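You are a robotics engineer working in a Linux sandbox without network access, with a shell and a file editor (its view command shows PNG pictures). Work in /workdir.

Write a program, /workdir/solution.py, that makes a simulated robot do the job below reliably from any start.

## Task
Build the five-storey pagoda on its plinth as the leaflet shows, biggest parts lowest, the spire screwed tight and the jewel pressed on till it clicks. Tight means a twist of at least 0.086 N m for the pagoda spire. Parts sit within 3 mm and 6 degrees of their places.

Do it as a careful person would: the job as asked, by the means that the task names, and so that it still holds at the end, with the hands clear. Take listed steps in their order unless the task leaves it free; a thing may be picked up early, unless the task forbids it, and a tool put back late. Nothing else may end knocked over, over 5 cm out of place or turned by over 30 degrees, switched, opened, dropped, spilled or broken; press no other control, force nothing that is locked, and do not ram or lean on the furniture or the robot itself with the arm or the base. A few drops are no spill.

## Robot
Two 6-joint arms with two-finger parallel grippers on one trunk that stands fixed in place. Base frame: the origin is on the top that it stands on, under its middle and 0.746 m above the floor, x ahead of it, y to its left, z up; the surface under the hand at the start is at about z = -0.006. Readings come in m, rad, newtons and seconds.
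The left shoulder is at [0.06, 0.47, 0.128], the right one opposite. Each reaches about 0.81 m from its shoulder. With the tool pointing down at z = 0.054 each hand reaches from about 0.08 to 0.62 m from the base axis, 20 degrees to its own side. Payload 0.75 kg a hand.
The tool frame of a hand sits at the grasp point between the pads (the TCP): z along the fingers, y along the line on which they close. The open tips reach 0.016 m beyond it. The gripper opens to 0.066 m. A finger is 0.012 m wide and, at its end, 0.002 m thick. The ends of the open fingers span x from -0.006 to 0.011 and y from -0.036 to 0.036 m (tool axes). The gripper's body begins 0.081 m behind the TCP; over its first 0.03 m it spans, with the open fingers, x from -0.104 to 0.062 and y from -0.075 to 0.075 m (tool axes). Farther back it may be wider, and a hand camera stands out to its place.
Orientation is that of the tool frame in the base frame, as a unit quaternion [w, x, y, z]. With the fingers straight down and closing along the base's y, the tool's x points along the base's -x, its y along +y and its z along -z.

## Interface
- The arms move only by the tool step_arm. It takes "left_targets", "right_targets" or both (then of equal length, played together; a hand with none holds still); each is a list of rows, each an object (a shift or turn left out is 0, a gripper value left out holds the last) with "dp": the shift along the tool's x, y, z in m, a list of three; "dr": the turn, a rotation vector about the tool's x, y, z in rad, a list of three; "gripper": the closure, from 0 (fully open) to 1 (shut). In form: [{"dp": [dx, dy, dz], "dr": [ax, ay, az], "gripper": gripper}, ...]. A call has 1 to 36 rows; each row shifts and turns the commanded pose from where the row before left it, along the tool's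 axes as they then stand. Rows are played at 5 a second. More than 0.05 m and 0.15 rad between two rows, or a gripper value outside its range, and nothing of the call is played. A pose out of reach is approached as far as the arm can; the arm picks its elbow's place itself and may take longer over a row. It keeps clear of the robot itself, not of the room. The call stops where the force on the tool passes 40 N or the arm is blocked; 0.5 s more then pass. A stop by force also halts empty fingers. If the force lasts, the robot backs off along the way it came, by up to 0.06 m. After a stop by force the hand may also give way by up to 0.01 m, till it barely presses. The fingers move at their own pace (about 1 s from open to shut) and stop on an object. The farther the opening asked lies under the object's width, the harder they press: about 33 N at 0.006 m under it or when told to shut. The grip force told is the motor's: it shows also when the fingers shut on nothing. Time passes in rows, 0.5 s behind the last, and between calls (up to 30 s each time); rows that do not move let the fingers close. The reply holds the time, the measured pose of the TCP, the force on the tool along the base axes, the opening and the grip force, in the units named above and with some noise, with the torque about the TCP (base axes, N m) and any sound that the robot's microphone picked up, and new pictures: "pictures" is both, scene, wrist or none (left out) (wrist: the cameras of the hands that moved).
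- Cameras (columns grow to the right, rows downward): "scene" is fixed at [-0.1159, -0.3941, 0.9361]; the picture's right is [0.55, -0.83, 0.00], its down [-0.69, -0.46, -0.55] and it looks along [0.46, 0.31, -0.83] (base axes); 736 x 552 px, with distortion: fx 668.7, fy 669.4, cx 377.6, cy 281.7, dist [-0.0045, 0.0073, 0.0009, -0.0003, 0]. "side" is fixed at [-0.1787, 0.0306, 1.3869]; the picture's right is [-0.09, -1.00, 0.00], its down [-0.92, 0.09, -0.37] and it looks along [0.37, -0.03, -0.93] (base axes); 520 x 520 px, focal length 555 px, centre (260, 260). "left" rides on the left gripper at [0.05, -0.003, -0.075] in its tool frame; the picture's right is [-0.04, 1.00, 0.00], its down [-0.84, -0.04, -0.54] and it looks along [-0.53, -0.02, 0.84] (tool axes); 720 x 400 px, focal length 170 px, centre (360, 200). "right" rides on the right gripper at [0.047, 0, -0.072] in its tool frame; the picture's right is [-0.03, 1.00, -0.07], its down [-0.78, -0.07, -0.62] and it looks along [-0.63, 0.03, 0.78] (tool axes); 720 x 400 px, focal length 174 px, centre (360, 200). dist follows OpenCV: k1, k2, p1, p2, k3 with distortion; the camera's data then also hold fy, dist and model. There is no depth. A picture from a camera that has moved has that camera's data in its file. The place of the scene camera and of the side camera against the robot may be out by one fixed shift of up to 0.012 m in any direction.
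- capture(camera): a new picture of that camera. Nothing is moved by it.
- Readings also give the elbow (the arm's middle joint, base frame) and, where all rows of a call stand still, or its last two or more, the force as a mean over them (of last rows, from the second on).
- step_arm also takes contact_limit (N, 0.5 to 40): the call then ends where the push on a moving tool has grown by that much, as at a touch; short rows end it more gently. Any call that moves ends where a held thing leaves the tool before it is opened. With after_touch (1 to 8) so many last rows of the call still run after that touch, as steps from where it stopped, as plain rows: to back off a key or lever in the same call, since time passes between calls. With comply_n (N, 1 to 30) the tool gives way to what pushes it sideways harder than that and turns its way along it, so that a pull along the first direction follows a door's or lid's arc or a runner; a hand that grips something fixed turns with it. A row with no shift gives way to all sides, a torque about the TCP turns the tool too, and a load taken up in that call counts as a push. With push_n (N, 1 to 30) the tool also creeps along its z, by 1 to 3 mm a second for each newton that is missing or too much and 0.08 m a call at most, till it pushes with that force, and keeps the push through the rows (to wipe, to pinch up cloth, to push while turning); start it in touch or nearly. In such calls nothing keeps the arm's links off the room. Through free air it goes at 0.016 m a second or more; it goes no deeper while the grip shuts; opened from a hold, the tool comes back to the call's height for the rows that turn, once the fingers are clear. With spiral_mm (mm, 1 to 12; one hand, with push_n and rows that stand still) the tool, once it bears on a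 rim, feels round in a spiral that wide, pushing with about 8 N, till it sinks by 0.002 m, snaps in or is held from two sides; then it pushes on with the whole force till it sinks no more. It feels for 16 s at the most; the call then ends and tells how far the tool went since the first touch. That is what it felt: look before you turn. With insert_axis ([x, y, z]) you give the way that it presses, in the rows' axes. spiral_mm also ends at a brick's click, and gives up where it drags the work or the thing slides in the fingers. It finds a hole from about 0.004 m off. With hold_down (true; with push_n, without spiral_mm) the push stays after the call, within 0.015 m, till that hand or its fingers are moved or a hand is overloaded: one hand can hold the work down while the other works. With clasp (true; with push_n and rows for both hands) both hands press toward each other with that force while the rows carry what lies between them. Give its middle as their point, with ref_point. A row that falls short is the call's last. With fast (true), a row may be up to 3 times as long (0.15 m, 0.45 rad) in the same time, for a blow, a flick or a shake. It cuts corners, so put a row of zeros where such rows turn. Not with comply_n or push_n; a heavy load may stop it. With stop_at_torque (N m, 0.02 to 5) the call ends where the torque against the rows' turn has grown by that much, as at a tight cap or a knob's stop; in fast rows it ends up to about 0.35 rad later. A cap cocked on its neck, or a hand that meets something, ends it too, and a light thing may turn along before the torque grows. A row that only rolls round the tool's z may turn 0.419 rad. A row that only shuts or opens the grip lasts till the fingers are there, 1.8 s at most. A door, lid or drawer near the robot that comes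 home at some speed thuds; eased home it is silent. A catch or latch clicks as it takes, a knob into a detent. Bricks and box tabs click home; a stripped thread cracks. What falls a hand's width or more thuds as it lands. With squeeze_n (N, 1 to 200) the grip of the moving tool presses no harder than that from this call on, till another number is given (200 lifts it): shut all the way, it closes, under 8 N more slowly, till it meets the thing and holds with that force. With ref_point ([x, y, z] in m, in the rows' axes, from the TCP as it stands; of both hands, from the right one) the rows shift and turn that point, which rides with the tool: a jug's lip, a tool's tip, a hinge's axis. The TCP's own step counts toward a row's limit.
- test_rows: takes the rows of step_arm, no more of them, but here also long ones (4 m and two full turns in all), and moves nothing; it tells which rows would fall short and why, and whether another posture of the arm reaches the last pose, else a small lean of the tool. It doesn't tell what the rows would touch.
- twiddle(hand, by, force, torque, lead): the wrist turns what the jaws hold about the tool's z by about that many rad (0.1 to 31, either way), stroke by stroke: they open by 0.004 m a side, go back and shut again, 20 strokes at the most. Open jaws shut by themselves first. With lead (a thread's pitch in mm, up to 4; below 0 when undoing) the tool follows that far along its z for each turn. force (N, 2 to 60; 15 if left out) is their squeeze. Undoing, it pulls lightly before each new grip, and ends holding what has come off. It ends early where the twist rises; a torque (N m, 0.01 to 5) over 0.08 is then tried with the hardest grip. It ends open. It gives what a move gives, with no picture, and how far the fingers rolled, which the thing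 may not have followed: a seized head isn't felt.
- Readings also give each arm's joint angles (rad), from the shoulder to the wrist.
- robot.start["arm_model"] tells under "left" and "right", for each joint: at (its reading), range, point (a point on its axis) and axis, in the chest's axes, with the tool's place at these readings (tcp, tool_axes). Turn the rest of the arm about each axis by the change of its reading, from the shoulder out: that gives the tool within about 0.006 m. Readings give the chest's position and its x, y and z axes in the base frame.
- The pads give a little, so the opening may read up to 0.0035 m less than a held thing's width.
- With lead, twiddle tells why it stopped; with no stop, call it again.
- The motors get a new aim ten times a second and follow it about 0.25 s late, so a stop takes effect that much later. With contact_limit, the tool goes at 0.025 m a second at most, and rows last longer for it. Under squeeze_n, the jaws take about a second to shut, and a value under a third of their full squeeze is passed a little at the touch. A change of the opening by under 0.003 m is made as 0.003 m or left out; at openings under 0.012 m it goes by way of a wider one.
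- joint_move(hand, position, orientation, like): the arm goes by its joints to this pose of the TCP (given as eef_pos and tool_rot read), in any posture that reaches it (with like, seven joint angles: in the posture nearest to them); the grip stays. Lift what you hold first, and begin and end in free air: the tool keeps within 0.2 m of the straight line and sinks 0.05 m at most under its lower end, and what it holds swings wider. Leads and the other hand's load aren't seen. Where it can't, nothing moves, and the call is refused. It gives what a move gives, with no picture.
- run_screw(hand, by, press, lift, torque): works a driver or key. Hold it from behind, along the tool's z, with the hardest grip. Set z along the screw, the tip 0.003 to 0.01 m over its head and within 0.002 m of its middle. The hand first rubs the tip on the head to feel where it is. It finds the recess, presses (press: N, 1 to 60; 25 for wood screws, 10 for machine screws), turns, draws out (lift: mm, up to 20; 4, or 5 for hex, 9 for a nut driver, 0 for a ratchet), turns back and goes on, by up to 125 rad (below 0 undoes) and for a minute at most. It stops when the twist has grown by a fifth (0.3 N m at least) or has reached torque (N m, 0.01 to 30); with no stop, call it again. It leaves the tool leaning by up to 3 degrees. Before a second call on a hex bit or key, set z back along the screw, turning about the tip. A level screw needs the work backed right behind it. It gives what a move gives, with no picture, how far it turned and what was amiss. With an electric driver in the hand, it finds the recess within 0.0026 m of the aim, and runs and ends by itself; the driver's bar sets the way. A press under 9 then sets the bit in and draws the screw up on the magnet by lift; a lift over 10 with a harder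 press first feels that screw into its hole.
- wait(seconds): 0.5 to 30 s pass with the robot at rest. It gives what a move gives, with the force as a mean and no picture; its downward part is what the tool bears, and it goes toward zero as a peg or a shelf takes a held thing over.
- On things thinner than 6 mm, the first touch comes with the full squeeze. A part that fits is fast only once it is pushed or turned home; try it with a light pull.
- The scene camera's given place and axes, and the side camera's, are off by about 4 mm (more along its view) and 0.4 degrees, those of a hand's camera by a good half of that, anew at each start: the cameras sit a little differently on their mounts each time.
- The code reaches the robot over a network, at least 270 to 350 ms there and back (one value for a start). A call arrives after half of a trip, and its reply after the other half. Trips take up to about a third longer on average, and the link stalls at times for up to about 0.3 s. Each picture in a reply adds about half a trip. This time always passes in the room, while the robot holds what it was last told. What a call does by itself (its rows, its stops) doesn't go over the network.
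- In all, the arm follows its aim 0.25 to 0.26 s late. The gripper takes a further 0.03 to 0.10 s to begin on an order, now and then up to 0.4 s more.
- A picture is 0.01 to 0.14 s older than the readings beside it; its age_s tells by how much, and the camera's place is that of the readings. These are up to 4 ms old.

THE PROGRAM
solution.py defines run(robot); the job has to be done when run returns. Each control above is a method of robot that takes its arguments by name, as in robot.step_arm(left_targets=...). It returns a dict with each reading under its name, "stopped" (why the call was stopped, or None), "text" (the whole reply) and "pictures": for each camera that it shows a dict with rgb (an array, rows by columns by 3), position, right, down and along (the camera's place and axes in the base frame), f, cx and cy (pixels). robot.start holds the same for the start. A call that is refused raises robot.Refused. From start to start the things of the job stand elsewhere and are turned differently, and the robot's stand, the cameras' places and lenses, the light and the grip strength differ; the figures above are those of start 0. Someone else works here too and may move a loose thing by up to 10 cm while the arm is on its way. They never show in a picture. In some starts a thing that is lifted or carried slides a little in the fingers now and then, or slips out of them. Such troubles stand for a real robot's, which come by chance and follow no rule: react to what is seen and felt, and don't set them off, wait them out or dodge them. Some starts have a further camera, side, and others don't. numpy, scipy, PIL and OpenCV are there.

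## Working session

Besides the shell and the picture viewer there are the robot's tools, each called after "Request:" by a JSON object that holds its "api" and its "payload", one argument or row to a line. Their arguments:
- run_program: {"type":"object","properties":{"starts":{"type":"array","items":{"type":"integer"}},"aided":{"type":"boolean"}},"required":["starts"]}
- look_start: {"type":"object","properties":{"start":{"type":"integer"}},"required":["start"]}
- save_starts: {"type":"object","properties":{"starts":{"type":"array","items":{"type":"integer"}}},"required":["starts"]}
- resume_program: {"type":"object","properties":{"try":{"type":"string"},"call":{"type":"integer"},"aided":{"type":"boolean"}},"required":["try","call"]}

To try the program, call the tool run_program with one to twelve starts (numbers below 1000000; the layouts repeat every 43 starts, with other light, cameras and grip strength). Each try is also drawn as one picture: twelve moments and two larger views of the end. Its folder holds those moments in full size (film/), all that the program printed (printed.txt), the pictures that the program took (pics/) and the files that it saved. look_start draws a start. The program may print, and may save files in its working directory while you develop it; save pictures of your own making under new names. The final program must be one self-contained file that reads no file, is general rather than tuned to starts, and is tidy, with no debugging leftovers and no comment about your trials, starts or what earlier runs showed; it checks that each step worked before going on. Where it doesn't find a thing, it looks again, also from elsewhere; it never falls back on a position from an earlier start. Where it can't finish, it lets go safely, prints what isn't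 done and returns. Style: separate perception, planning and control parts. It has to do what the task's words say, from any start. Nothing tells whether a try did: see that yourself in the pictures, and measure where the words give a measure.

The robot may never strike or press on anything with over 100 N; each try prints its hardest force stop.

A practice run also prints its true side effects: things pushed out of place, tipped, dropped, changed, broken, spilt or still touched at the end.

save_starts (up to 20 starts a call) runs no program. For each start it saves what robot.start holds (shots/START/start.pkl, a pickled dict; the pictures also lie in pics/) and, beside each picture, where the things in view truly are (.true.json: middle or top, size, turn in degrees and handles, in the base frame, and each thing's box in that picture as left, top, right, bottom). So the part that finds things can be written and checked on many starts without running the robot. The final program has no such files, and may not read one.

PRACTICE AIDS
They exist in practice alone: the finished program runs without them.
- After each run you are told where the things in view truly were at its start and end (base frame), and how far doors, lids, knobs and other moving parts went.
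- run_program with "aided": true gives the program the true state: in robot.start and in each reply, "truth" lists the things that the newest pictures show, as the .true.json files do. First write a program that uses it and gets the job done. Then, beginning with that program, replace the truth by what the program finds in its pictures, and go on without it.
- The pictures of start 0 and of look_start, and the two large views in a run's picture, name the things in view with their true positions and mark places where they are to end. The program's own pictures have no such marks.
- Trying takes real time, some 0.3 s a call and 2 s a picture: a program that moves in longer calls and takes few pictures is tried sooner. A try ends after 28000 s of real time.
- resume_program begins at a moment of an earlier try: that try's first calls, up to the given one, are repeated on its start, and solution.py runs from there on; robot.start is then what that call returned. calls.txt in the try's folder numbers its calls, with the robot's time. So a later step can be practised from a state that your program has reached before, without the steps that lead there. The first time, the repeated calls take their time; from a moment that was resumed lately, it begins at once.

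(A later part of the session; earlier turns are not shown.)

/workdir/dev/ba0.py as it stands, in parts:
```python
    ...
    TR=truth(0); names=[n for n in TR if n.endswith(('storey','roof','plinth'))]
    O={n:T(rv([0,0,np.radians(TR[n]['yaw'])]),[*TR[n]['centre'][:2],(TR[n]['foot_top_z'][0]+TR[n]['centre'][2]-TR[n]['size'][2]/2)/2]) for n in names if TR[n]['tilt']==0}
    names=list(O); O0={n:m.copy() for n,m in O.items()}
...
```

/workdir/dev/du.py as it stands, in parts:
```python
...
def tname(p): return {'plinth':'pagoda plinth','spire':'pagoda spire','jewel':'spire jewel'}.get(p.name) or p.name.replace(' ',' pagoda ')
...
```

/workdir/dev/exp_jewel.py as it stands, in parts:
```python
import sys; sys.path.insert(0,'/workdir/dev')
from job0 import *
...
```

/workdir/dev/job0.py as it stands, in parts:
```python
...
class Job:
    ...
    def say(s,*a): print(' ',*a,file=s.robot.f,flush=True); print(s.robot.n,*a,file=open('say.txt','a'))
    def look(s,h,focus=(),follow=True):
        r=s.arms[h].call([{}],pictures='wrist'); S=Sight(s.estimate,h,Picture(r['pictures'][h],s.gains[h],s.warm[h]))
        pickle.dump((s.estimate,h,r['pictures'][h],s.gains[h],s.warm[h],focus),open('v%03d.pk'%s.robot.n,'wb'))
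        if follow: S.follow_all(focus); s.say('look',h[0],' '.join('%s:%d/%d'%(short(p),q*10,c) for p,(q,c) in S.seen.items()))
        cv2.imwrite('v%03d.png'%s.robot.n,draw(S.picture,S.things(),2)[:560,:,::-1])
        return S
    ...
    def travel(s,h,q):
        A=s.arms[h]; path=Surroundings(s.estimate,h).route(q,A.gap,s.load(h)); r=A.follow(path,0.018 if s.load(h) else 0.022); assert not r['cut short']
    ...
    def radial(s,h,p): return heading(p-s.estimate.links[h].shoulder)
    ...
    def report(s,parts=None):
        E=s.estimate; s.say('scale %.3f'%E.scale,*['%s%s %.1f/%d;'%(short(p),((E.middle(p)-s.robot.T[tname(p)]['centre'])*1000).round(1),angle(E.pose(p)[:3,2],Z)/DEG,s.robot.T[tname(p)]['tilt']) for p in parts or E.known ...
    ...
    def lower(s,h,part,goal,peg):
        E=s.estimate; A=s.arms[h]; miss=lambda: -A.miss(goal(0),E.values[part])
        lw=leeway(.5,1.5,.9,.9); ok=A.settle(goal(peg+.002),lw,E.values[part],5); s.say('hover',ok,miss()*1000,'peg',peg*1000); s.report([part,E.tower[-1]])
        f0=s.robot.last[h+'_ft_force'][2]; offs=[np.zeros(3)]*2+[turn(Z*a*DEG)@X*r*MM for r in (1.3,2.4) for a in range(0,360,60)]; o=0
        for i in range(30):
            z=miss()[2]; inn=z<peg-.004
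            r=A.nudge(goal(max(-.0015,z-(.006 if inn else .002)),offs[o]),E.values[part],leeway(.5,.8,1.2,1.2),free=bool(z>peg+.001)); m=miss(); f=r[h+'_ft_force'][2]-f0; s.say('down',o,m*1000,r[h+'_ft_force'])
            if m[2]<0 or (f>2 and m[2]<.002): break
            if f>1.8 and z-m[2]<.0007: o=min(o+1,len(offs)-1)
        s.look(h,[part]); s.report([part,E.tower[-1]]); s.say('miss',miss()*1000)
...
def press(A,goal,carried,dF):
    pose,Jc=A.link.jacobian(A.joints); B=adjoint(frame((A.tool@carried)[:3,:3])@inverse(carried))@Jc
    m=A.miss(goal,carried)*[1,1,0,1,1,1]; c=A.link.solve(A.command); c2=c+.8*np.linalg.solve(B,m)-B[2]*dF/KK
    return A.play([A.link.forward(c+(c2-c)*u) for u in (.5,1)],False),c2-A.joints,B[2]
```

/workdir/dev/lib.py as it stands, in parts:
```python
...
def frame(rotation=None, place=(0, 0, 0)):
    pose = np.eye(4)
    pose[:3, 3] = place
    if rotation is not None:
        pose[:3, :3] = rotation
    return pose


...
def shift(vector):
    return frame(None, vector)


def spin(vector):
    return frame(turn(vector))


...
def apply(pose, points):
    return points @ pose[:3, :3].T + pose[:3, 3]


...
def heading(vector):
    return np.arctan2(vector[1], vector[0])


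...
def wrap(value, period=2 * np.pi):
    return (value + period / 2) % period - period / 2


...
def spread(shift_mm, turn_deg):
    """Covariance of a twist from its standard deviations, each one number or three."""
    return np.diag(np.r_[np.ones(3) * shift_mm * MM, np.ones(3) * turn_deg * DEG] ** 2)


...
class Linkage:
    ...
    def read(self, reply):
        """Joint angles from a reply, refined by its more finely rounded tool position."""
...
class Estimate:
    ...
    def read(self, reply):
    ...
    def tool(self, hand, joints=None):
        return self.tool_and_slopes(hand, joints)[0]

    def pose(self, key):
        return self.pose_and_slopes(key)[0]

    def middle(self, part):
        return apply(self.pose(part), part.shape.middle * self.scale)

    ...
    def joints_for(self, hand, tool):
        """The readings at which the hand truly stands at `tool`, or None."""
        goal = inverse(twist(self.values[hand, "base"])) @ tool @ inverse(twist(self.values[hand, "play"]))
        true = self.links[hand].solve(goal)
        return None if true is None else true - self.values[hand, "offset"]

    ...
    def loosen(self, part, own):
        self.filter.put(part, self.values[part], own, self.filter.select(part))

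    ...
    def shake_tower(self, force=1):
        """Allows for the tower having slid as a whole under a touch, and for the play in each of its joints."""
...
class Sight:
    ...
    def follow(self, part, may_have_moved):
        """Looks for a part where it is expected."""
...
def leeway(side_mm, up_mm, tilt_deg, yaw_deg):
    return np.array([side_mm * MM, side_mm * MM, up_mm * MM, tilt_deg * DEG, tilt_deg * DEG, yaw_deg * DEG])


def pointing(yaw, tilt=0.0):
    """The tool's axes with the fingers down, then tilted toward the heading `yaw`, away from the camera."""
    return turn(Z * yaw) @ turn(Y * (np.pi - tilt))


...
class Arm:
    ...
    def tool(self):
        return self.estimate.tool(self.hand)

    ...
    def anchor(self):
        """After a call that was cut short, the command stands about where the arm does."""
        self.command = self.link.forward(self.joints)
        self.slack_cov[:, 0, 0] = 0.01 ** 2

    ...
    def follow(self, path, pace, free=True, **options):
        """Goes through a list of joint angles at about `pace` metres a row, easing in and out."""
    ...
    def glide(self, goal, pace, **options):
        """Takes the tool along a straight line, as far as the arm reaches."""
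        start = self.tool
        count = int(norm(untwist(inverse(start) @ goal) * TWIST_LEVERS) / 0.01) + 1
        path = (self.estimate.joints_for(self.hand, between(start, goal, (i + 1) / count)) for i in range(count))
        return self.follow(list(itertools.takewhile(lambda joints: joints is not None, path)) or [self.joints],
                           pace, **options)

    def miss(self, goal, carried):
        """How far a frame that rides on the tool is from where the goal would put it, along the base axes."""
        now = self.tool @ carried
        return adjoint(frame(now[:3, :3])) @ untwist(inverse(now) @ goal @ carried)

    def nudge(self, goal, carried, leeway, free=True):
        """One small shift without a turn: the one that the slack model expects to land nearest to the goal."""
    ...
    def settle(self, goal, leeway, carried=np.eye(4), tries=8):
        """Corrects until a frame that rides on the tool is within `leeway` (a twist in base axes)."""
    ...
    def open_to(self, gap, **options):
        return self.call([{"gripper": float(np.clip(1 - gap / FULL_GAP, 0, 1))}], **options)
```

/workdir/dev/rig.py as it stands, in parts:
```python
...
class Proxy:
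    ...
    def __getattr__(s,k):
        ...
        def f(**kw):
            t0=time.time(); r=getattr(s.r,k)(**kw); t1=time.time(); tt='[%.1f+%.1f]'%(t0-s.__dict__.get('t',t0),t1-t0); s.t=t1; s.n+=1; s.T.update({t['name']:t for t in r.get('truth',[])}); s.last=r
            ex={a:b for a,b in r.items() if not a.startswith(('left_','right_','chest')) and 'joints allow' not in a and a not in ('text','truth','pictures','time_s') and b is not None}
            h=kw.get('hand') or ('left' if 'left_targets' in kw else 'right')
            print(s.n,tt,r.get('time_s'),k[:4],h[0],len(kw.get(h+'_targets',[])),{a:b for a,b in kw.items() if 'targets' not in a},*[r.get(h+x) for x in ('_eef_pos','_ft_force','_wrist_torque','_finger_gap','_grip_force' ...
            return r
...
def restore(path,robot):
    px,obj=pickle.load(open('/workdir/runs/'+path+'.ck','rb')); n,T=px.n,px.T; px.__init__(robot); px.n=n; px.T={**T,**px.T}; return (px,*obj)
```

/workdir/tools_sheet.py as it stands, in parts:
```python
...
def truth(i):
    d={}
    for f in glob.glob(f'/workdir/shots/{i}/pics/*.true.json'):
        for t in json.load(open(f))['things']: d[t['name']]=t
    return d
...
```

View /workdir/view/a.png

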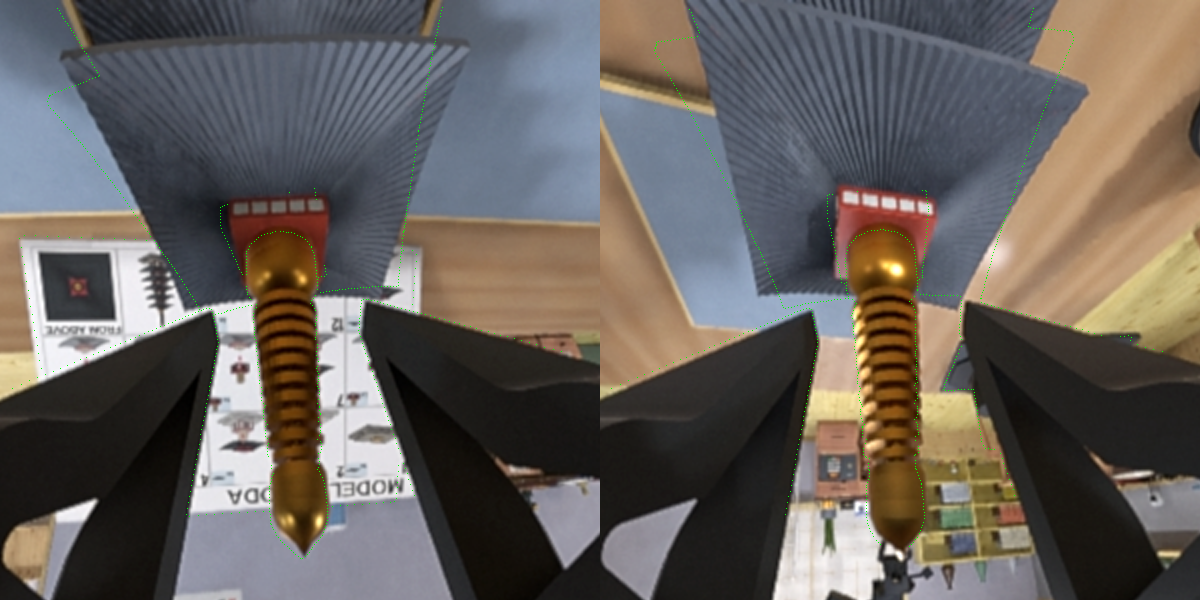

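```bash
cd /workdir
cat > solution.py <<'E'
import sys; sys.path.insert(0,'/workdir/dev')
from job0 import *
def run(robot):
    px,s=restore('030_start0/around',robot); px.n=671; E=s.estimate; E.read(robot.start); h='right'; A=s.arms[h]; A.anchor(); part=JEWEL; b=SPIRE
    for p,a in zip(PARTS[1:11],np.repeat([3,5,7,9,11],2)): E.values[p]=E.values[p]@spin(-Z*a*DEG)
    for p in (b,part): E.values[p]=shift(-Z*.0025)@E.values[p]; E.loosen(p,spread([.3,.3,2],.3))
    E.shake_tower(2)
    ex=lambda: {a:b[:22] for a,b in px.ex.items() if a in('stopped','heard')}
    tt=lambda: [(px.T[tname(p)]['foot_top_z'],px.T[tname(p)]['yaw']) for p in (ROOFS[4],SPIRE,JEWEL)]
    yy=lambda: [px.T[tname(p)]['yaw'] for p in [PLINTH]+ROOFS]
    rad=s.radial(h,E.middle(b)); up=rad+np.pi+25*DEG
    def at(p,hgt,yaw,t): return shift(apply(E.pose(p),Z*hgt))@frame(pointing(yaw,t*DEG))@shift(-np.array([.003,0,.008]))
    car=shift([.003,0,.008]); t=30; hg=.028
    def arc(y0,y1,dz=0,pace=.045,**o): return A.follow([E.joints_for(h,shift(Z*dz)@at(b,hg,rad+y*DEG,t)) for y in np.linspace(y0,y1,int(abs(y1-y0)/5)+2)[1:]],pace,**o)
    t6=lambda r: float(round(np.array(r[h+'_wrist_torque'])@A.tool[:3,2],3))
    now=lambda: wrap(heading(A.tool[:,1])-np.pi/2-rad)/DEG
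    M=lambda: -A.miss(at(b,hg,rad+now()*DEG,t),car)[:3]*1000
    def tell(n,r): s.say(n,round(now()),M(),r[h+'_ft_force'],r[h+'_wrist_torque'],t6(r),A.gap,ex())
    s.look(h,[b,part]); A.open_to(.05)
    for thr in (.06,.04,.02):
        tell('free back',arc(now(),65)); tell('free %s'%thr,arc(65,-65,stop_at_torque=thr))
    arc(now(),-40); arc(now(),20); arc(now(),0); s.look(h,[b,part])
    A.glide(A.tool@shift(-Z*.04+X*.03),.015)
    top=lambda: apply(E.pose(part),Z*.0183*E.scale); c=np.array([-.0055,0,.004]); R=pointing(up,-70*DEG); cr=frame(R.T,c)
    goal=lambda z: frame(R,top()+Z*z)@shift(-c); N=lambda: -A.miss(goal(0),cr)*1000
    s.travel(h,E.joints_for(h,goal(.02)@shift(-Z*.03))); s.look(h,[b,part]); s.report([part,b]); A.open_to(0,squeeze_n=200); s.say(tt())
    A.glide(goal(.012),.008); A.settle(goal(.006),leeway(.8,2,1.5,1.5),cr,4)
    for z in (3,1,-1,-3,-5):
        r=A.nudge(goal(z*MM),cr,leeway(.5,.8,1.2,1.2),free=False); m=N(); s.say('down',z,m,r[h+'_ft_force'],ex())
        if m[2]>z+1 and r[h+'_ft_force'][2]>3.4: break
    for i in range(12):
        r,lead,Bz=press(A,goal(0),cr,3); s.say('press',N(),r[h+'_ft_force'],A.gap,ex())
        if r[h+'_ft_force'][2]>33 or 'heard' in px.ex or N()[2]<-8: break
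    r=A.glide(goal(.015),.004,free=False); A.glide(A.tool@shift(-Z*.03),.02); A.open_to(.05); s.look(h); s.say('up',tt(),ex())
    A.glide(at(part,.008,up,-60)@shift(-Z*.03),.015); A.glide(at(part,.008,up,-60),.008); A.settle(at(part,.008,up,-60),leeway(1,1,2,2),car,3); A.open_to(0,squeeze_n=200)
    T=A.tool; A.glide(shift(Z*.004)@T,.002,free=False); s.look(h,follow=False); s.say('PULL',(A.tool-T)[:3,3]*1000,tt()); A.glide(T,.002,free=False); A.open_to(.05); A.glide(A.tool@shift(-Z*.04),.015)
    s.travel(h,E.joints_for(h,at(b,hg,rad,t)@shift(-Z*.03+X*.02))); s.look(h); A.glide(at(b,hg,rad,t),.012)
    def grab(y): A.open_to(.045); arc(now(),y); s.look(h); s.say(tt(),yy()); A.settle(at(b,hg,rad+y*DEG,t),leeway(1,2,2,5),car,2); tell('shut',A.open_to(0))
    grab(-25); tell('undo',arc(-25,35,free=False)); grab(45)
    for i in range(9): tell('step',arc(now(),now()-7,free=False))
    grab(-25); tell('undo',arc(-25,40,free=False)); grab(65); tell('run .04',arc(65,-15,free=False,stop_at_torque=.04))
    grab(65); tell('again .04',arc(65,45,free=False,stop_at_torque=.04)); grab(0)
E
```

```text
(no output)
```

Request:
{"api": "resume_program", "payload": {
  "try": "030_start0",
  "call": 671,
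  "aided": true
}}

```text
start 0: the program ran to its end; ended at 1832 s after 89 calls; force stops 0; side effects: pagoda spire is still touched; picture: runs/031_start0/film.png
truly, at the start (base frame, m): pagoda plinth middle [0.313, -0.065, 0.008], turned -89.0 degrees; biggest pagoda storey middle [0.258, -0.268, 0.028], turned -180.0 degrees; biggest pagoda roof middle [0.491, 0.251, 0.011], turned -149.0 degrees; big pagoda storey middle [0.357, -0.465, 0.022], turned -5.0 degrees; big pagoda roof middle [0.453, 0.077, 0.011], turned 79.0 degrees; medium pagoda storey middle [0.229, -0.181, 0.025], turned -161.0 degrees; medium pagoda roof middle [0.328, 0.123, 0.011], turned 92.0 degrees; small pagoda storey middle [0.302, -0.363, 0.025], turned -31.0 degrees; small pagoda roof middle [0.342, 0.278, 0.011], turned -4.0 degrees; smallest pagoda storey middle [0.322, -0.23, 0.026], turned -98.0 degrees; smallest pagoda roof middle [0.398, -0.247, 0.01], turned 67.0 degrees; pagoda spire middle [0.41, -0.352, 0.009], turned -177.0 degrees; spire jewel middle [0.208, -0.38, 0.01], turned 172.0 degrees; storey board middle [0.319, -0.31, 0.001], turned -99.0 degrees; roof board middle [0.404, 0.175, -0.002], turned -103.0 degrees
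truly, at the end (base frame, m): pagoda plinth middle [0.313, -0.065, 0.008], turned -89.0 degrees; biggest pagoda roof middle [0.313, -0.065, 0.051], turned -178.0 degrees; big pagoda roof middle [0.313, -0.065, 0.09], turned 0.0 degrees; medium pagoda roof middle [0.313, -0.065, 0.129], turned 88.0 degrees; small pagoda storey middle [0.313, -0.065, 0.162], turned -2.0 degrees; small pagoda roof middle [0.314, -0.065, 0.168], turned -92.0 degrees; smallest pagoda storey middle [0.313, -0.065, 0.202], turned -3.0 degrees; smallest pagoda roof middle [0.313, -0.065, 0.207], turned 87.0 degrees; pagoda spire middle [0.313, -0.065, 0.25], turned -77.0 degrees; spire jewel middle [0.313, -0.065, 0.286], turned 116.0 degrees; pagoda leaflet middle [0.607, -0.155, 0.126], turned -102.0 degrees; storey board middle [0.319, -0.31, 0.001], turned -99.0 degrees; roof board middle [0.404, 0.175, -0.002], turned -103.0 degrees
```

```bash
cd /workdir; cut -c1-170 runs/031_start0/say.txt
```

```text
672 look r ro4:9/0 sp:9/0 je:9/0
674 free back 64 [ 2.4   0.89 -1.3 ] [-3.6, -3.2, -1.3] [0.04, -0.08, -0.05] -0.001 0.0502 {}
675 free 0.06 -65 [-1.97  2.22  1.81] [-1.2, -4.2, -1.3] [0.04, -0.07, 0.06] -0.028 0.0502 {}
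676 free back 65 [ 1.05 -1.25  0.44] [-2.7, -3.2, -2.2] [-0.01, -0.06, -0.04] 0.012 0.0502 {}
677 free 0.04 -65 [-0.52  0.78 -0.37] [-0.7, -4.0, -1.9] [0.11, 0.02, 0.02] 0.036 0.0502 {}
678 free back 65 [ 0.19 -0.38 -0.13] [-3.7, -2.9, -1.5] [0.04, -0.08, -0.03] -0.018 0.0502 {}
679 free 0.02 -65 [ 0.12 -0.49  0.12] [-1.6, -4.7, -1.8] [0.07, -0.01, 0.09] -0.042 0.0502 {}
683 look r ro4:9/0 ro3:10/0 ro2:10/0 sp:8/0 je:9/0
687 look r ro4:9/2 ro0:10/0 sp:9/1 je:10/0
687 scale 0.996 je[-1.  -2.1  3.2] 0.3/0; sp[-0.8 -1.2  3.3] 0.4/0;
688 [([0.197, 0.216], 81.0), ([0.216, 0.284], -98.0), ([0.278, 0.297], 94.0)]
692 down 3 [-0.05 -0.17  3.25 -3.83  1.26 -0.19] [-0.9, -1.4, -0.3] {}
693 down 1 [ -0.73   0.33   3.01   6.14 -10.22   6.11] [0.5, 0.2, 1.5] {}
694 down -1 [ -0.35   0.63   1.37   8.68 -10.8    4.7 ] [0.1, 0.6, 1.5] {}
695 down -3 [ -0.53   1.11   1.01  13.92 -10.86   3.68] [0.8, -0.1, 4.0] {}
696 press [-0.49  1.14  0.04 10.72 -0.98  0.52] [-2.4, -1.4, 7.5] 0.0 {}
697 press [-0.74  0.48  0.08  2.53  5.63 -0.99] [-1.6, -0.3, 11.4] 0.0 {}
698 press [-0.94  0.31 -0.03 -1.52  3.34  1.41] [-0.9, 0.5, 12.9] 0.0 {}
699 press [-1.13  0.47 -0.04  1.72  3.22  2.22] [-0.3, 0.0, 17.9] 0.0 {}
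700 press [-1.07  0.4  -0.14  0.6  -1.74  3.88] [-0.1, 0.9, 18.7] 0.0 {}
701 press [-0.91  0.07 -0.91 -3.62 -1.63  3.31] [-0.8, 2.6, 19.7] 0.0 {'heard': 'snap'}
705 look r ro4:9/3 ro0:9/0 sp:9/1 je:10/2
705 up [([0.197, 0.216], 82.0), ([0.216, 0.284], -97.0), ([0.277, 0.295], 95.0)] {}
713 PULL [ 0.72 -0.21  2.84] [([0.2, 0.219], 82.0), ([0.219, 0.287], -97.0), ([0.28, 0.298], 95.0)]
719 look r ro4:9/10 ro3:10/2 ro2:10/0 ro1:10/0 sp:9/0 je:10/5
723 look r ro4:8/16 ro3:10/2 ro2:9/0 sp:9/3 je:8/2
723 [([0.197, 0.216], 83.0), ([0.216, 0.284], -96.0), ([0.277, 0.295], 96.0)] [-89.0, 179.0, -3.0, 85.0, -95.0, 83.0]
724 shut -25 [ 0.17 -0.1  -0.89] [-0.7, -2.5, 1.6] [0.08, -0.02, 0.07] -0.032 0.0164 {}
725 undo 35 [ 0.44 -0.24 -1.21] [-3.7, -1.7, -0.9] [0.05, -0.1, -0.09] 0.026 0.0162 {}
728 look r sp:7/2 je:7/5
728 [([0.197, 0.216], 101.0), ([0.216, 0.284], -40.0), ([0.277, 0.295], 152.0)] [-89.0, -176.0, 6.0, 95.0, -81.0, 101.0]
729 shut 45 [ 0.78 -0.2   0.45] [-2.0, -1.5, -0.5] [0.0, 0.05, 0.0] 0.024 0.0162 {}
730 step 38 [1.08 0.42 0.21] [2.3, 2.1, 1.8] [-0.08, 0.09, 0.08] -0.02 0.0162 {}
731 step 32 [1.04 0.2  0.1 ] [3.7, 2.8, 1.5] [-0.03, 0.1, 0.07] -0.011 0.0162 {}
732 step 25 [ 0.52 -0.25 -0.05] [3.4, 1.9, 2.2] [-0.05, 0.03, 0.08] -0.057 0.0162 {}
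733 step 18 [ 0.55 -0.08 -0.01] [2.5, 2.7, 1.6] [-0.07, 0.06, 0.08] -0.049 0.0162 {}
734 step 12 [ 0.51  0.04 -0.06] [2.7, 2.8, 2.4] [-0.03, 0.05, 0.06] -0.034 0.0162 {}
735 step 5 [ 0.35  0.08 -0.15] [1.8, 2.7, 1.9] [-0.04, 0.08, 0.09] -0.051 0.0162 {}
736 step -1 [-0.    0.47 -0.26] [0.2, -3.0, -0.5] [0.06, 0.04, 0.1] -0.053 0.016 {}
737 step -8 [-0.08 -0.14  0.04] [-1.1, -2.0, 0.0] [0.07, -0.03, 0.09] -0.067 0.016 {}
738 step -14 [-0.3  -0.04 -0.1 ] [-1.1, -2.5, -0.6] [0.14, 0.0, 0.15] -0.079 0.0162 {}
741 look r ro4:8/0 ro3:9/3 ro2:8/0 sp:8/1 je:8/1
741 [([0.197, 0.216], 82.0), ([0.216, 0.284], -89.0), ([0.277, 0.295], 104.0)] [-89.0, 178.0, -4.0, 85.0, -96.0, 82.0]
742 shut -25 [ 0.21 -0.44 -0.25] [-1.5, -2.2, 0.2] [0.12, -0.06, 0.03] 0.008 0.0164 {}
743 undo 40 [ 0.15 -0.19 -0.31] [-2.9, -3.2, -0.1] [-0.03, -0.03, -0.07] 0.048 0.0164 {}
746 look r sp:9/1 je:8/2
746 [([0.197, 0.216], 101.0), ([0.216, 0.284], -24.0), ([0.277, 0.295], 168.0)] [-89.0, -176.0, 6.0, 94.0, -82.0, 101.0]
748 shut 65 [0.34 0.29 0.84] [-0.6, -0.8, 0.6] [0.07, -0.08, -0.04] -0.019 0.0164 {}
749 run .04 19 [-0.75 -1.16  0.85] [-1.3, -1.9, 0.4] [0.06, -0.07, -0.05] 0.016 0.0164 {'stopped': 'stopped in row 12 (rig'}
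752 look r sp:6/8 je:6/3
752 [([0.197, 0.216], 92.0), ([0.216, 0.284], -70.0), ([0.277, 0.295], 122.0)] [-89.0, -177.0, 1.0, 90.0, -89.0, 92.0]
754 shut 65 [-0.16  0.53  0.05] [-1.2, -0.5, 0.3] [0.09, 0.01, -0.05] 0.021 0.0164 {}
755 again .04 58 [-2.57 -0.11  0.31] [-2.7, -1.3, 0.3] [0.07, -0.08, -0.03] -0.025 0.0164 {'stopped': 'stopped in row 3 (righ'}
758 look r sp:8/0 je:9/1
758 [([0.197, 0.216], 87.0), ([0.216, 0.284], -77.0), ([0.277, 0.295], 116.0)] [-89.0, -178.0, 0.0, 88.0, -92.0, 87.0]
760 shut 0 [-0.58 -1.16 -0.77] [1.8, 2.6, -0.4] [-0.1, 0.04, -0.02] 0.008 0.0164 {}
```

```bash
cd /workdir
grep -E "^6[0-9][0-9] .*stop_at" runs/030_start0/trace.txt | sed "s/'stops so far': '1, the hardest at 41 N'//" | cut -c1-150 | tail -9;  grep -E "^7(2[5]|3[0-9]|4[0-9]|5[0-9]) " runs/031_start0/trace.txt | sed "s/'stops so far': '1, the hardest at 41 N'//" | cut -c1-150; ls runs/030_start0/film
```

```text
648 [0.0+58.0] 1550.9 step r 36 {'stop_at_torque': 0.1} [0.3065, -0.063, 0.2531] [0.0, -2.9, 0.3] [0.07, -0.05, 0.07] 0.016 24.0 {}
649 [0.0+12.5] 1553.5 step r 9 {'stop_at_torque': 0.1} [0.3066, -0.0617, 0.2526] [-1.2, -4.5, 0.3] [0.01, 0.01, 0.04] 0.016 24.0 {}
654 [0.0+47.7] 1577.0 step r 36 {'stop_at_torque': 0.1} [0.3066, -0.0634, 0.2522] [-0.4, -3.3, 0.4] [0.04, 0.01, 0.04] 0.0164 25.0 {}
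655 [0.0+12.9] 1579.6 step r 9 {'stop_at_torque': 0.1} [0.3069, -0.0618, 0.2517] [-0.9, -3.8, 1.3] [-0.02, 0.01, 0.07] 0.0164 24.5 {}
660 [0.0+57.8] 1604.7 step r 36 {'stop_at_torque': 0.1} [0.307, -0.0626, 0.2535] [-1.2, -3.0, 0.3] [0.09, -0.03, 0.07] 0.016 25.0 {}
661 [0.0+18.1] 1607.3 step r 9 {'stop_at_torque': 0.1} [0.3074, -0.0618, 0.253] [-0.7, -3.6, 0.3] [0.08, -0.08, 0.11] 0.016 24.3 {}
667 [0.1+34.5] 1628.6 step r 36 {'stop_at_torque': 0.1} [0.3113, -0.0652, 0.2566] [-1.8, -2.3, -0.8] [0.04, -0.12, 0.01] 0.0164 25.0 {'stopped': 'stop
676 [0.0+71.4] 1654.0 step r 36 {'stop_at_torque': 0.1} [0.3034, -0.0623, 0.2553] [-1.4, -2.2, -1.9] [-0.02, 0.06, 0.06] 0.0144 33.2 {}
677 [0.0+13.8] 1657.1 step r 10 {'stop_at_torque': 0.1} [0.3032, -0.0612, 0.2551] [-1.0, 0.7, -0.1] [0.03, -0.01, 0.02] 0.0 5.5 {'stopped': 'stopped i
725 [0.0+20.4] 1771.7 step r 12 {} [0.3126, -0.0642, 0.2533] [-3.7, -1.7, -0.9] [0.05, -0.1, -0.09] 0.0162 32.4 {}
730 [0.0+10.5] 1779.0 step r 3 {} [0.3132, -0.0639, 0.2544] [2.3, 2.1, 1.8] [-0.08, 0.09, 0.08] 0.0162 33.0 {}
731 [0.0+10.9] 1780.4 step r 3 {} [0.313, -0.064, 0.2542] [3.7, 2.8, 1.5] [-0.03, 0.1, 0.07] 0.0162 32.7 {}
732 [0.0+9.5] 1781.8 step r 3 {} [0.312, -0.0645, 0.254] [3.4, 1.9, 2.2] [-0.05, 0.03, 0.08] 0.0162 33.3 {}
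733 [0.0+8.7] 1783.2 step r 3 {} [0.3117, -0.0641, 0.2538] [2.5, 2.7, 1.6] [-0.07, 0.06, 0.08] 0.0162 32.5 {}
734 [0.0+9.0] 1784.7 step r 3 {} [0.3114, -0.0641, 0.2534] [2.7, 2.8, 2.4] [-0.03, 0.05, 0.06] 0.0162 33.0 {}
735 [0.0+7.5] 1786.1 step r 3 {} [0.3107, -0.0639, 0.253] [1.8, 2.7, 1.9] [-0.04, 0.08, 0.09] 0.0162 33.1 {}
736 [0.0+7.4] 1787.5 step r 3 {} [0.31, -0.0637, 0.2527] [0.2, -3.0, -0.5] [0.06, 0.04, 0.1] 0.016 32.7 {}
737 [0.0+7.4] 1788.9 step r 3 {} [0.3097, -0.064, 0.2525] [-1.1, -2.0, 0.0] [0.07, -0.03, 0.09] 0.016 33.0 {}
738 [0.0+7.8] 1790.3 step r 3 {} [0.3092, -0.064, 0.2519] [-1.1, -2.5, -0.6] [0.14, 0.0, 0.15] 0.0162 33.8 {}
739 [0.0+4.4] 1791.7 step r 1 {} [0.3094, -0.0646, 0.2519] [-0.4, -2.2, -2.0] [0.09, 0.0, -0.02] 0.0452 0.0 {}
740 [0.0+0.8] 1793.1 step r 3 {} [0.3091, -0.0635, 0.2509] [-0.9, -2.2, -1.4] [0.09, 0.02, 0.02] 0.0452 0.1 {}
741 [0.0+1.0] 1794.1 step r 1 {'pictures': 'wrist'} [0.3092, -0.0636, 0.2509] [-1.8, -3.4, -3.1] [0.14, -0.04, 0.0] 0.0452 0.0 {}
742 [0.6+3.6] 1796.2 step r 1 {} [0.3091, -0.0638, 0.251] [-1.5, -2.2, 0.2] [0.12, -0.06, 0.03] 0.0164 33.5 {}
743 [0.0+20.1] 1799.4 step r 12 {} [0.3123, -0.064, 0.2541] [-2.9, -3.2, -0.1] [-0.03, -0.03, -0.07] 0.0164 33.7 {}
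744 [0.0+3.7] 1800.8 step r 1 {} [0.3124, -0.0639, 0.2539] [-2.1, -2.7, -1.7] [0.04, -0.06, -0.02] 0.0456 0.2 {}
745 [0.0+1.1] 1802.8 step r 6 {} [0.3137, -0.0633, 0.2551] [-2.7, -2.7, -1.4] [0.05, -0.06, -0.07] 0.0456 0.0 {}
746 [0.0+1.1] 1803.9 step r 1 {'pictures': 'wrist'} [0.3136, -0.0633, 0.2552] [-2.7, -2.9, -1.9] [0.02, -0.1, -0.07] 0.0456 0.2 {}
747 [0.5+1.0] 1805.8 step r 2 {} [0.3133, -0.0635, 0.2552] [-1.7, -0.7, -1.3] [0.01, -0.09, -0.07] 0.0456 0.1 {}
748 [0.0+2.7] 1807.2 step r 1 {} [0.3132, -0.0636, 0.2552] [-0.6, -0.8, 0.6] [0.07, -0.08, -0.04] 0.0164 32.3 {}
749 [0.0+26.4] 1812.0 step r 17 {'stop_at_torque': 0.04} [0.3104, -0.0655, 0.2546] [-1.3, -1.9, 0.4] [0.06, -0.07, -0.05] 0.0164 33.3 {'stopped': 'sto
750 [0.0+3.6] 1813.3 step r 1 {} [0.31, -0.0653, 0.2555] [-2.8, -3.1, -1.4] [0.04, -0.06, 0.01] 0.0454 0.0 {}
751 [0.0+1.4] 1815.9 step r 9 {} [0.3148, -0.0615, 0.2527] [-3.1, -2.4, -1.6] [0.03, -0.09, -0.04] 0.0454 0.1 {}
752 [0.0+0.9] 1817.0 step r 1 {'pictures': 'wrist'} [0.3147, -0.0615, 0.2528] [-1.5, -1.9, -1.8] [0.02, -0.1, -0.02] 0.0454 0.0 {}
753 [0.7+1.1] 1819.0 step r 2 {} [0.3121, -0.0639, 0.2543] [-0.8, -0.9, -1.9] [0.06, -0.05, -0.01] 0.0454 0.1 {}
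754 [0.0+3.3] 1820.6 step r 1 {} [0.3122, -0.0638, 0.2546] [-1.2, -0.5, 0.3] [0.09, 0.01, -0.05] 0.0164 32.6 {}
755 [0.0+9.0] 1822.3 step r 5 {'stop_at_torque': 0.04} [0.3094, -0.0643, 0.2549] [-2.7, -1.3, 0.3] [0.07, -0.08, -0.03] 0.0164 33.5 {'stopped': 'stopp
756 [0.0+3.6] 1823.7 step r 1 {} [0.3092, -0.0644, 0.255] [-2.3, -2.1, -1.5] [0.04, -0.05, -0.03] 0.0452 0.0 {}
757 [0.0+1.8] 1827.0 step r 12 {} [0.3108, -0.0625, 0.2505] [2.9, 2.5, 0.2] [-0.07, 0.08, -0.01] 0.0452 0.0 {}
758 [0.0+1.0] 1828.0 step r 1 {'pictures': 'wrist'} [0.311, -0.0626, 0.2505] [2.6, 3.4, 2.1] [-0.07, 0.1, 0.01] 0.0452 0.1 {}
759 [0.6+1.1] 1829.9 step r 2 {} [0.3099, -0.0641, 0.2528] [2.2, 1.4, -0.3] [0.08, 0.01, -0.04] 0.0452 0.0 {}
00_1285s.png
01_1356s.png
02_1356s.png
03_1428s.png
04_1428s.png
05_1507s.png
06_1507s.png
07_1589s.png
08_1589s.png
09_1676s.png
10_1676s.png
11_1763s.png
```

```bash
cd /workdir && grep scale runs/015_start0/say.txt | cut -c1-110 | tail -8; grep -h scale runs/013_start0/say.txt | head -1; grep -E "at grip|hover|in hand|gap" runs/015_start0/say.txt | cut -c1-120 | head -34; awk '{print $5}' runs/015_start0/trace.txt | sort | uniq -c | sort -rn | head -3; sed -n '/^37[0-9]/,$p' runs/015_start0/say.txt | cut -c1-130 | head -24
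```

```text
348 scale 0.996 st4[-2.  -2.4  4.9] 0.0/0;
356 scale 0.996 st4[-1.2 -3.1  5. ] 0.2/0; ro3[-0.6 -3.   3.5] 0.1/0;
364 scale 0.996 st4[-0.6 -3.5  4.9] 1.3/1; ro3[-0.5 -2.9  3.5] 0.2/0;
367 scale 0.996 st4[-0.5 -2.5  3.7] 0.3/0; pl[ 0.5 -1.9  5. ] 0.1/0;
379 scale 0.996 ro4[-1.9 -3.2  4.2] 0.1/0;
389 scale 0.996 ro4[-0.8 -2.4  3.7] 0.2/0; st4[-0.6 -2.5  3.8] 0.3/0;
399 scale 0.996 ro4[-1.4 -1.9  3.2] 0.5/1; st4[-1.5 -2.5  3.7] 0.3/0;
402 scale 0.996 ro4[-0.5 -2.8  4. ] 0.2/0; pl[ 0.4 -2.1  5. ] 0.1/0;
36 scale 0.995 pl[-0.1 -3.2  6.1] 0.1/0; st0[-1.  -1.6  4.8] 0.4/0; ro0[ 1.9 -3.5  4.5] 0.7/0; st1[-2.5  0.6  9.2] 12.8/13; ro1[ 0.7 -4.4  4.6] 0.7/0; st2[-0.7 -0.5  2.6] 1.7/0; ro2[ 1.1 -2.7  3.8] 0.5/0; st3[-2.4 -3.1  4.2] 1.3/0; ro3[ 2.5 -2.6  2.5] 0.5/0; st4[-1.6 -2.2  4.1] 1.9/0; ro4[-1.7 -3.1  5.6] 0.3/0;
111 at grip True [ 0.71 -0.43 -0.02 -5.26 -7.64 -3.17]
112 gap 19.599999999999998 20.862543084625052 33.2
114 in hand [-0.67  0.52 -0.03 -2.13 -4.75  6.97] [-0.75  0.   -0.06  0.   -8.62  0.  ] 19.599999999999998
122 hover True [ 0.06 -0.4  11.65 -5.82 -2.55  3.73] peg 8.783402309075386
142 at grip True [-0.66 -0.27 -0.09  2.35  1.17 -8.11]
143 gap 45.199999999999996 46.08095945508835 32.7
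145 in hand [  0.97   0.02   0.06 -11.88   8.01   5.5 ] [ 0.61  0.   -0.06  0.    1.76  0.  ] 45.199999999999996
156 hover True [ 0.34 -0.11 29.5   1.82 -2.81  1.91] peg 27.269350492409195
199 at grip True [ 0.42 -0.45 -0.24  0.67 -3.16 -1.61]
200 gap 16.400000000000002 17.64448169938638 32.8
202 in hand [-0.33  0.43  0.13 -9.09  8.57  2.71] [-0.25  0.    0.25  0.   -3.2   0.  ] 16.400000000000002
213 hover True [-0.37  0.15  9.91 -0.63 -6.14 -1.76] peg 8.796513457765776
231 at grip True [ 0.57  0.25  0.44 -3.18 -0.29  7.33]
232 gap 39.6 40.59978482794809 32.9
234 in hand [-0.37  0.01 -0.65 -7.15 -1.76 -1.36] [-0.02  0.   -0.49  0.   -3.16  0.  ] 39.6
244 hover True [ 0.33 -0.3  29.54  3.43  0.25 -0.47] peg 27.26423696929728
266 at grip True [ 0.16  0.11  0.07  2.54 -8.26  0.4 ]
267 gap 13.2 14.41404882461269 32.7
269 in hand [ 0.57  0.38  0.27 -5.69  9.56  5.16] [-0.18  0.   -0.07  0.   -6.51  0.  ] 13.2
279 hover True [-0.04  0.36 11.48 -0.76 -2.49  1.15] peg 8.740050347818663
301 at grip False [ 0.07  0.11  1.05 -1.47 -3.68  5.43]
302 gap 34.2 35.15844871896424 32.6
304 in hand [-0.58 -0.   -0.82 -0.61 -0.9  -2.77] [-0.58  0.   -0.88  0.   -3.82  0.  ] 34.2
319 hover False [ 0.4   0.41 30.1   2.41  3.25  2.62] peg 27.28897405055919
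345 at grip True [ 0.65 -0.2   0.62  7.   -5.28 -4.99]
346 gap 10.0 11.186000271519514 32.9
348 in hand [-0.94  0.43 -0.68  0.66  2.03  1.29] [-0.67  0.   -0.62  0.   -4.3   0.  ] 10.0
356 hover True [ 0.34 -0.09 11.35  2.    2.09 -2.97] peg 8.782189235251591
376 at grip True [ 0.33  0.1   0.34  2.96 -0.96  0.96]
377 gap 25.0 26.098142235856372 33.1
379 in hand [-0.44  0.38 -0.28  0.49 -5.    2.03] [-0.22  0.   -0.34  0.   -3.1   0.  ] 25.0
389 hover True [-0.3   0.08 32.51 -0.63  3.53  0.89] peg 29.982195710723165
     56 'wrist'}
     23 
     17 [0.315,
372 look r ro4:7/0
374 look r ro4:8/1
376 at grip True [ 0.33  0.1   0.34  2.96 -0.96  0.96]
377 gap 25.0 26.098142235856372 33.1
379 look r ro4:9/3
379 in hand [-0.44  0.38 -0.28  0.49 -5.    2.03] [-0.22  0.   -0.34  0.   -3.1   0.  ] 25.0
379 scale 0.996 ro4[-1.9 -3.2  4.2] 0.1/0;
382 look r ro4:9/1 ro0:9/0
389 look r ro4:9/0 ro0:9/0
389 hover True [-0.3   0.08 32.51 -0.63  3.53  0.89] peg 29.982195710723165
389 scale 0.996 ro4[-0.8 -2.4  3.7] 0.2/0; st4[-0.6 -2.5  3.8] 0.3/0;
390 down 0 [ 0.16 -0.13 28.92 -0.33  3.65  4.22] [3.4, 5.9, 2.2]
391 down 0 [ 0.11 -0.61 26.88 -0.48  3.59  3.86] [3.5, 5.4, 3.3]
392 down 0 [ 0.26 -0.21 24.03 -1.    4.05  4.87] [2.8, 6.5, 2.9]
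393 down 0 [-0.02 -0.89 17.64 -0.5   3.66  4.31] [3.0, 5.8, 1.6]
394 down 0 [-0.01 -0.74 11.2  -0.73  3.84  4.48] [3.2, 5.2, 2.0]
395 down 0 [ 0.4  -0.29  4.91  1.26  2.49  6.07] [2.5, 5.7, 1.3]
396 down 0 [ 0.07 -0.77  0.07  4.02  0.89  6.13] [3.3, 5.1, 2.2]
397 down 0 [ 0.07 -0.68  0.05  7.88 -1.38  6.18] [2.7, 3.9, 4.4]
398 down 0 [ 0.26 -0.44  0.04  9.33 -2.44  6.16] [2.1, 3.6, 6.1]
399 look r ro4:9/0 ro3:7/1 ro0:9/0
399 scale 0.996 ro4[-1.4 -1.9  3.2] 0.5/1; st4[-1.5 -2.5  3.7] 0.3/0;
399 miss [ 0.16 -0.31  0.07  9.03 -2.7   3.58]
402 look r ro4:9/0 ro0:9/0
```

```bash
cd /workdir && cat tools_sheet.py; python3 - <<'E'
import sys; sys.path.insert(0,'dev')
from du import *
T=truth(1)
for k,v in (T.items() if isinstance(T,dict) else enumerate(T)): print(k,v)
E
```

```text
import pickle,sys,numpy as np,cv2,json
def load(i): return pickle.load(open(f'/workdir/shots/{i}/start.pkl','rb'))
def save(name,img): cv2.imwrite('/workdir/view/'+name,cv2.cvtColor(img,cv2.COLOR_RGB2BGR))
import glob
def truth(i):
    d={}
    for f in glob.glob(f'/workdir/shots/{i}/pics/*.true.json'):
        for t in json.load(open(f))['things']: d[t['name']]=t
    return d
def rd(f): return cv2.cvtColor(cv2.imread(f),cv2.COLOR_BGR2RGB)
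def grid(ims,c):
    h=max(i.shape[0] for i in ims); w=max(i.shape[1] for i in ims)
    ims=[np.pad(i,((0,h-i.shape[0]),(0,w-i.shape[1]),(0,0))) for i in ims]
    while len(ims)%c: ims.append(np.zeros_like(ims[0]))
    return np.vstack([np.hstack(ims[i:i+c]) for i in range(0,len(ims),c)])
def zoom(im,z): return cv2.resize(im,None,fx=z,fy=z,interpolation=cv2.INTER_CUBIC)
def crop(im,x0,y0,x1,y1,z,step=10,gam=1):
    c=zoom(im[y0:y1,x0:x1],z)
    if gam!=1: c=(255*(c/255.)**gam).astype(np.uint8)
    for x in range(-(-x0//step)*step,x1,step):
        X=int((x-x0+0.5)*z); cv2.putText(c,str(x),(X-12,12),0,0.35,(255,255,0),1)
        for y in range(-(-y0//step)*step,y1,step): cv2.circle(c,(X,int((y-y0+0.5)*z)),1,(0,255,0),-1)
    for y in range(-(-y0//step)*step,y1,step): cv2.putText(c,str(y),(0,int((y-y0+0.5)*z)+4),0,0.35,(255,255,0),1)
    return c
pagoda plinth {'name': 'pagoda plinth', 'centre': [0.317, 0.02, 0.012], 'size': [0.121, 0.121, 0.029], 'yaw': 87.0, 'tilt': 0, 'foot_top_z': [-0.002, 0.026], 'box': [296, 97, 372, 177]}
biggest pagoda storey {'name': 'biggest pagoda storey', 'centre': [0.223, -0.207, 0.032], 'size': [0.054, 0.054, 0.055], 'yaw': -62.0, 'tilt': 0, 'foot_top_z': [0.005, 0.06], 'box': [120, 24, 203, 92]}
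biggest pagoda roof {'name': 'biggest pagoda roof', 'centre': [0.399, 0.385, 0.015], 'size': [0.119, 0.119, 0.019], 'yaw': -51.0, 'tilt': 0, 'foot_top_z': [0.006, 0.024], 'box': [471, 154, 544, 216]}
big pagoda storey {'name': 'big pagoda storey', 'centre': [0.453, -0.253, 0.029], 'size': [0.048, 0.048, 0.048], 'yaw': 26.0, 'tilt': 0, 'foot_top_z': [0.005, 0.053]}
big pagoda roof {'name': 'big pagoda roof', 'centre': [0.276, 0.2, 0.015], 'size': [0.11, 0.11, 0.019], 'yaw': 92.0, 'tilt': 0, 'foot_top_z': [0.006, 0.024], 'box': [402, 84, 484, 157]}
medium pagoda storey {'name': 'medium pagoda storey', 'centre': [0.258, -0.126, 0.029], 'size': [0.043, 0.043, 0.048], 'yaw': -87.0, 'tilt': 0, 'foot_top_z': [0.005, 0.053], 'box': [210, 78, 256, 112]}
medium pagoda roof {'name': 'medium pagoda roof', 'centre': [0.411, 0.199, 0.015], 'size': [0.101, 0.101, 0.019], 'yaw': 166.0, 'tilt': 0, 'foot_top_z': [0.006, 0.024], 'box': [388, 164, 455, 213]}
small pagoda storey {'name': 'small pagoda storey', 'centre': [0.341, -0.294, 0.029], 'size': [0.037, 0.037, 0.048], 'yaw': 42.0, 'tilt': 0, 'foot_top_z': [0.005, 0.053], 'box': [113, 127, 166, 161]}
small pagoda roof {'name': 'small pagoda roof', 'centre': [0.183, 0.353, 0.013], 'size': [0.091, 0.091, 0.019], 'yaw': 30.0, 'tilt': 5, 'foot_top_z': [-0.002, 0.028], 'box': [519, 11, 590, 110]}
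smallest pagoda storey {'name': 'smallest pagoda storey', 'centre': [0.288, -0.316, 0.03], 'size': [0.032, 0.032, 0.05], 'yaw': 75.0, 'tilt': 0, 'foot_top_z': [0.005, 0.055], 'box': [75, 93, 132, 123]}
smallest pagoda roof {'name': 'smallest pagoda roof', 'centre': [0.391, -0.147, 0.014], 'size': [0.082, 0.082, 0.019], 'yaw': 20.0, 'tilt': 0, 'foot_top_z': [0.005, 0.024], 'box': [209, 148, 262, 171]}
pagoda spire {'name': 'pagoda spire', 'centre': [0.355, -0.365, 0.006], 'size': [0.021, 0.021, 0.069], 'yaw': -77.0, 'tilt': 94, 'foot_top_z': [-0.01, 0.021], 'box': [84, 125, 125, 166]}
spire jewel {'name': 'spire jewel', 'centre': [0.219, -0.37, 0.004], 'size': [0.013, 0.013, 0.018], 'yaw': 94.0, 'tilt': 90, 'foot_top_z': [-0.004, 0.012], 'box': [34, 39, 57, 58]}
storey board {'name': 'storey board', 'centre': [0.334, -0.208, 0.005], 'size': [0.27, 0.252, 0.015], 'yaw': -91.0, 'tilt': 0, 'foot_top_z': [-0.002, 0.012], 'box': [64, 37, 288, 208]}
roof board {'name': 'roof board', 'centre': [0.341, 0.283, 0.002], 'size': [0.288, 0.276, 0.008], 'yaw': -91.0, 'tilt': 0, 'foot_top_z': [-0.002, 0.006], 'box': [385, 67, 588, 219]}
pagoda leaflet {'name': 'pagoda leaflet', 'centre': [0.599, 0.014, 0.13], 'size': [0.42, 0.193, 0.265], 'yaw': -90.0, 'tilt': 0, 'foot_top_z': [-0.002, 0.263], 'box': [166, 221, 449, 400]}
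```

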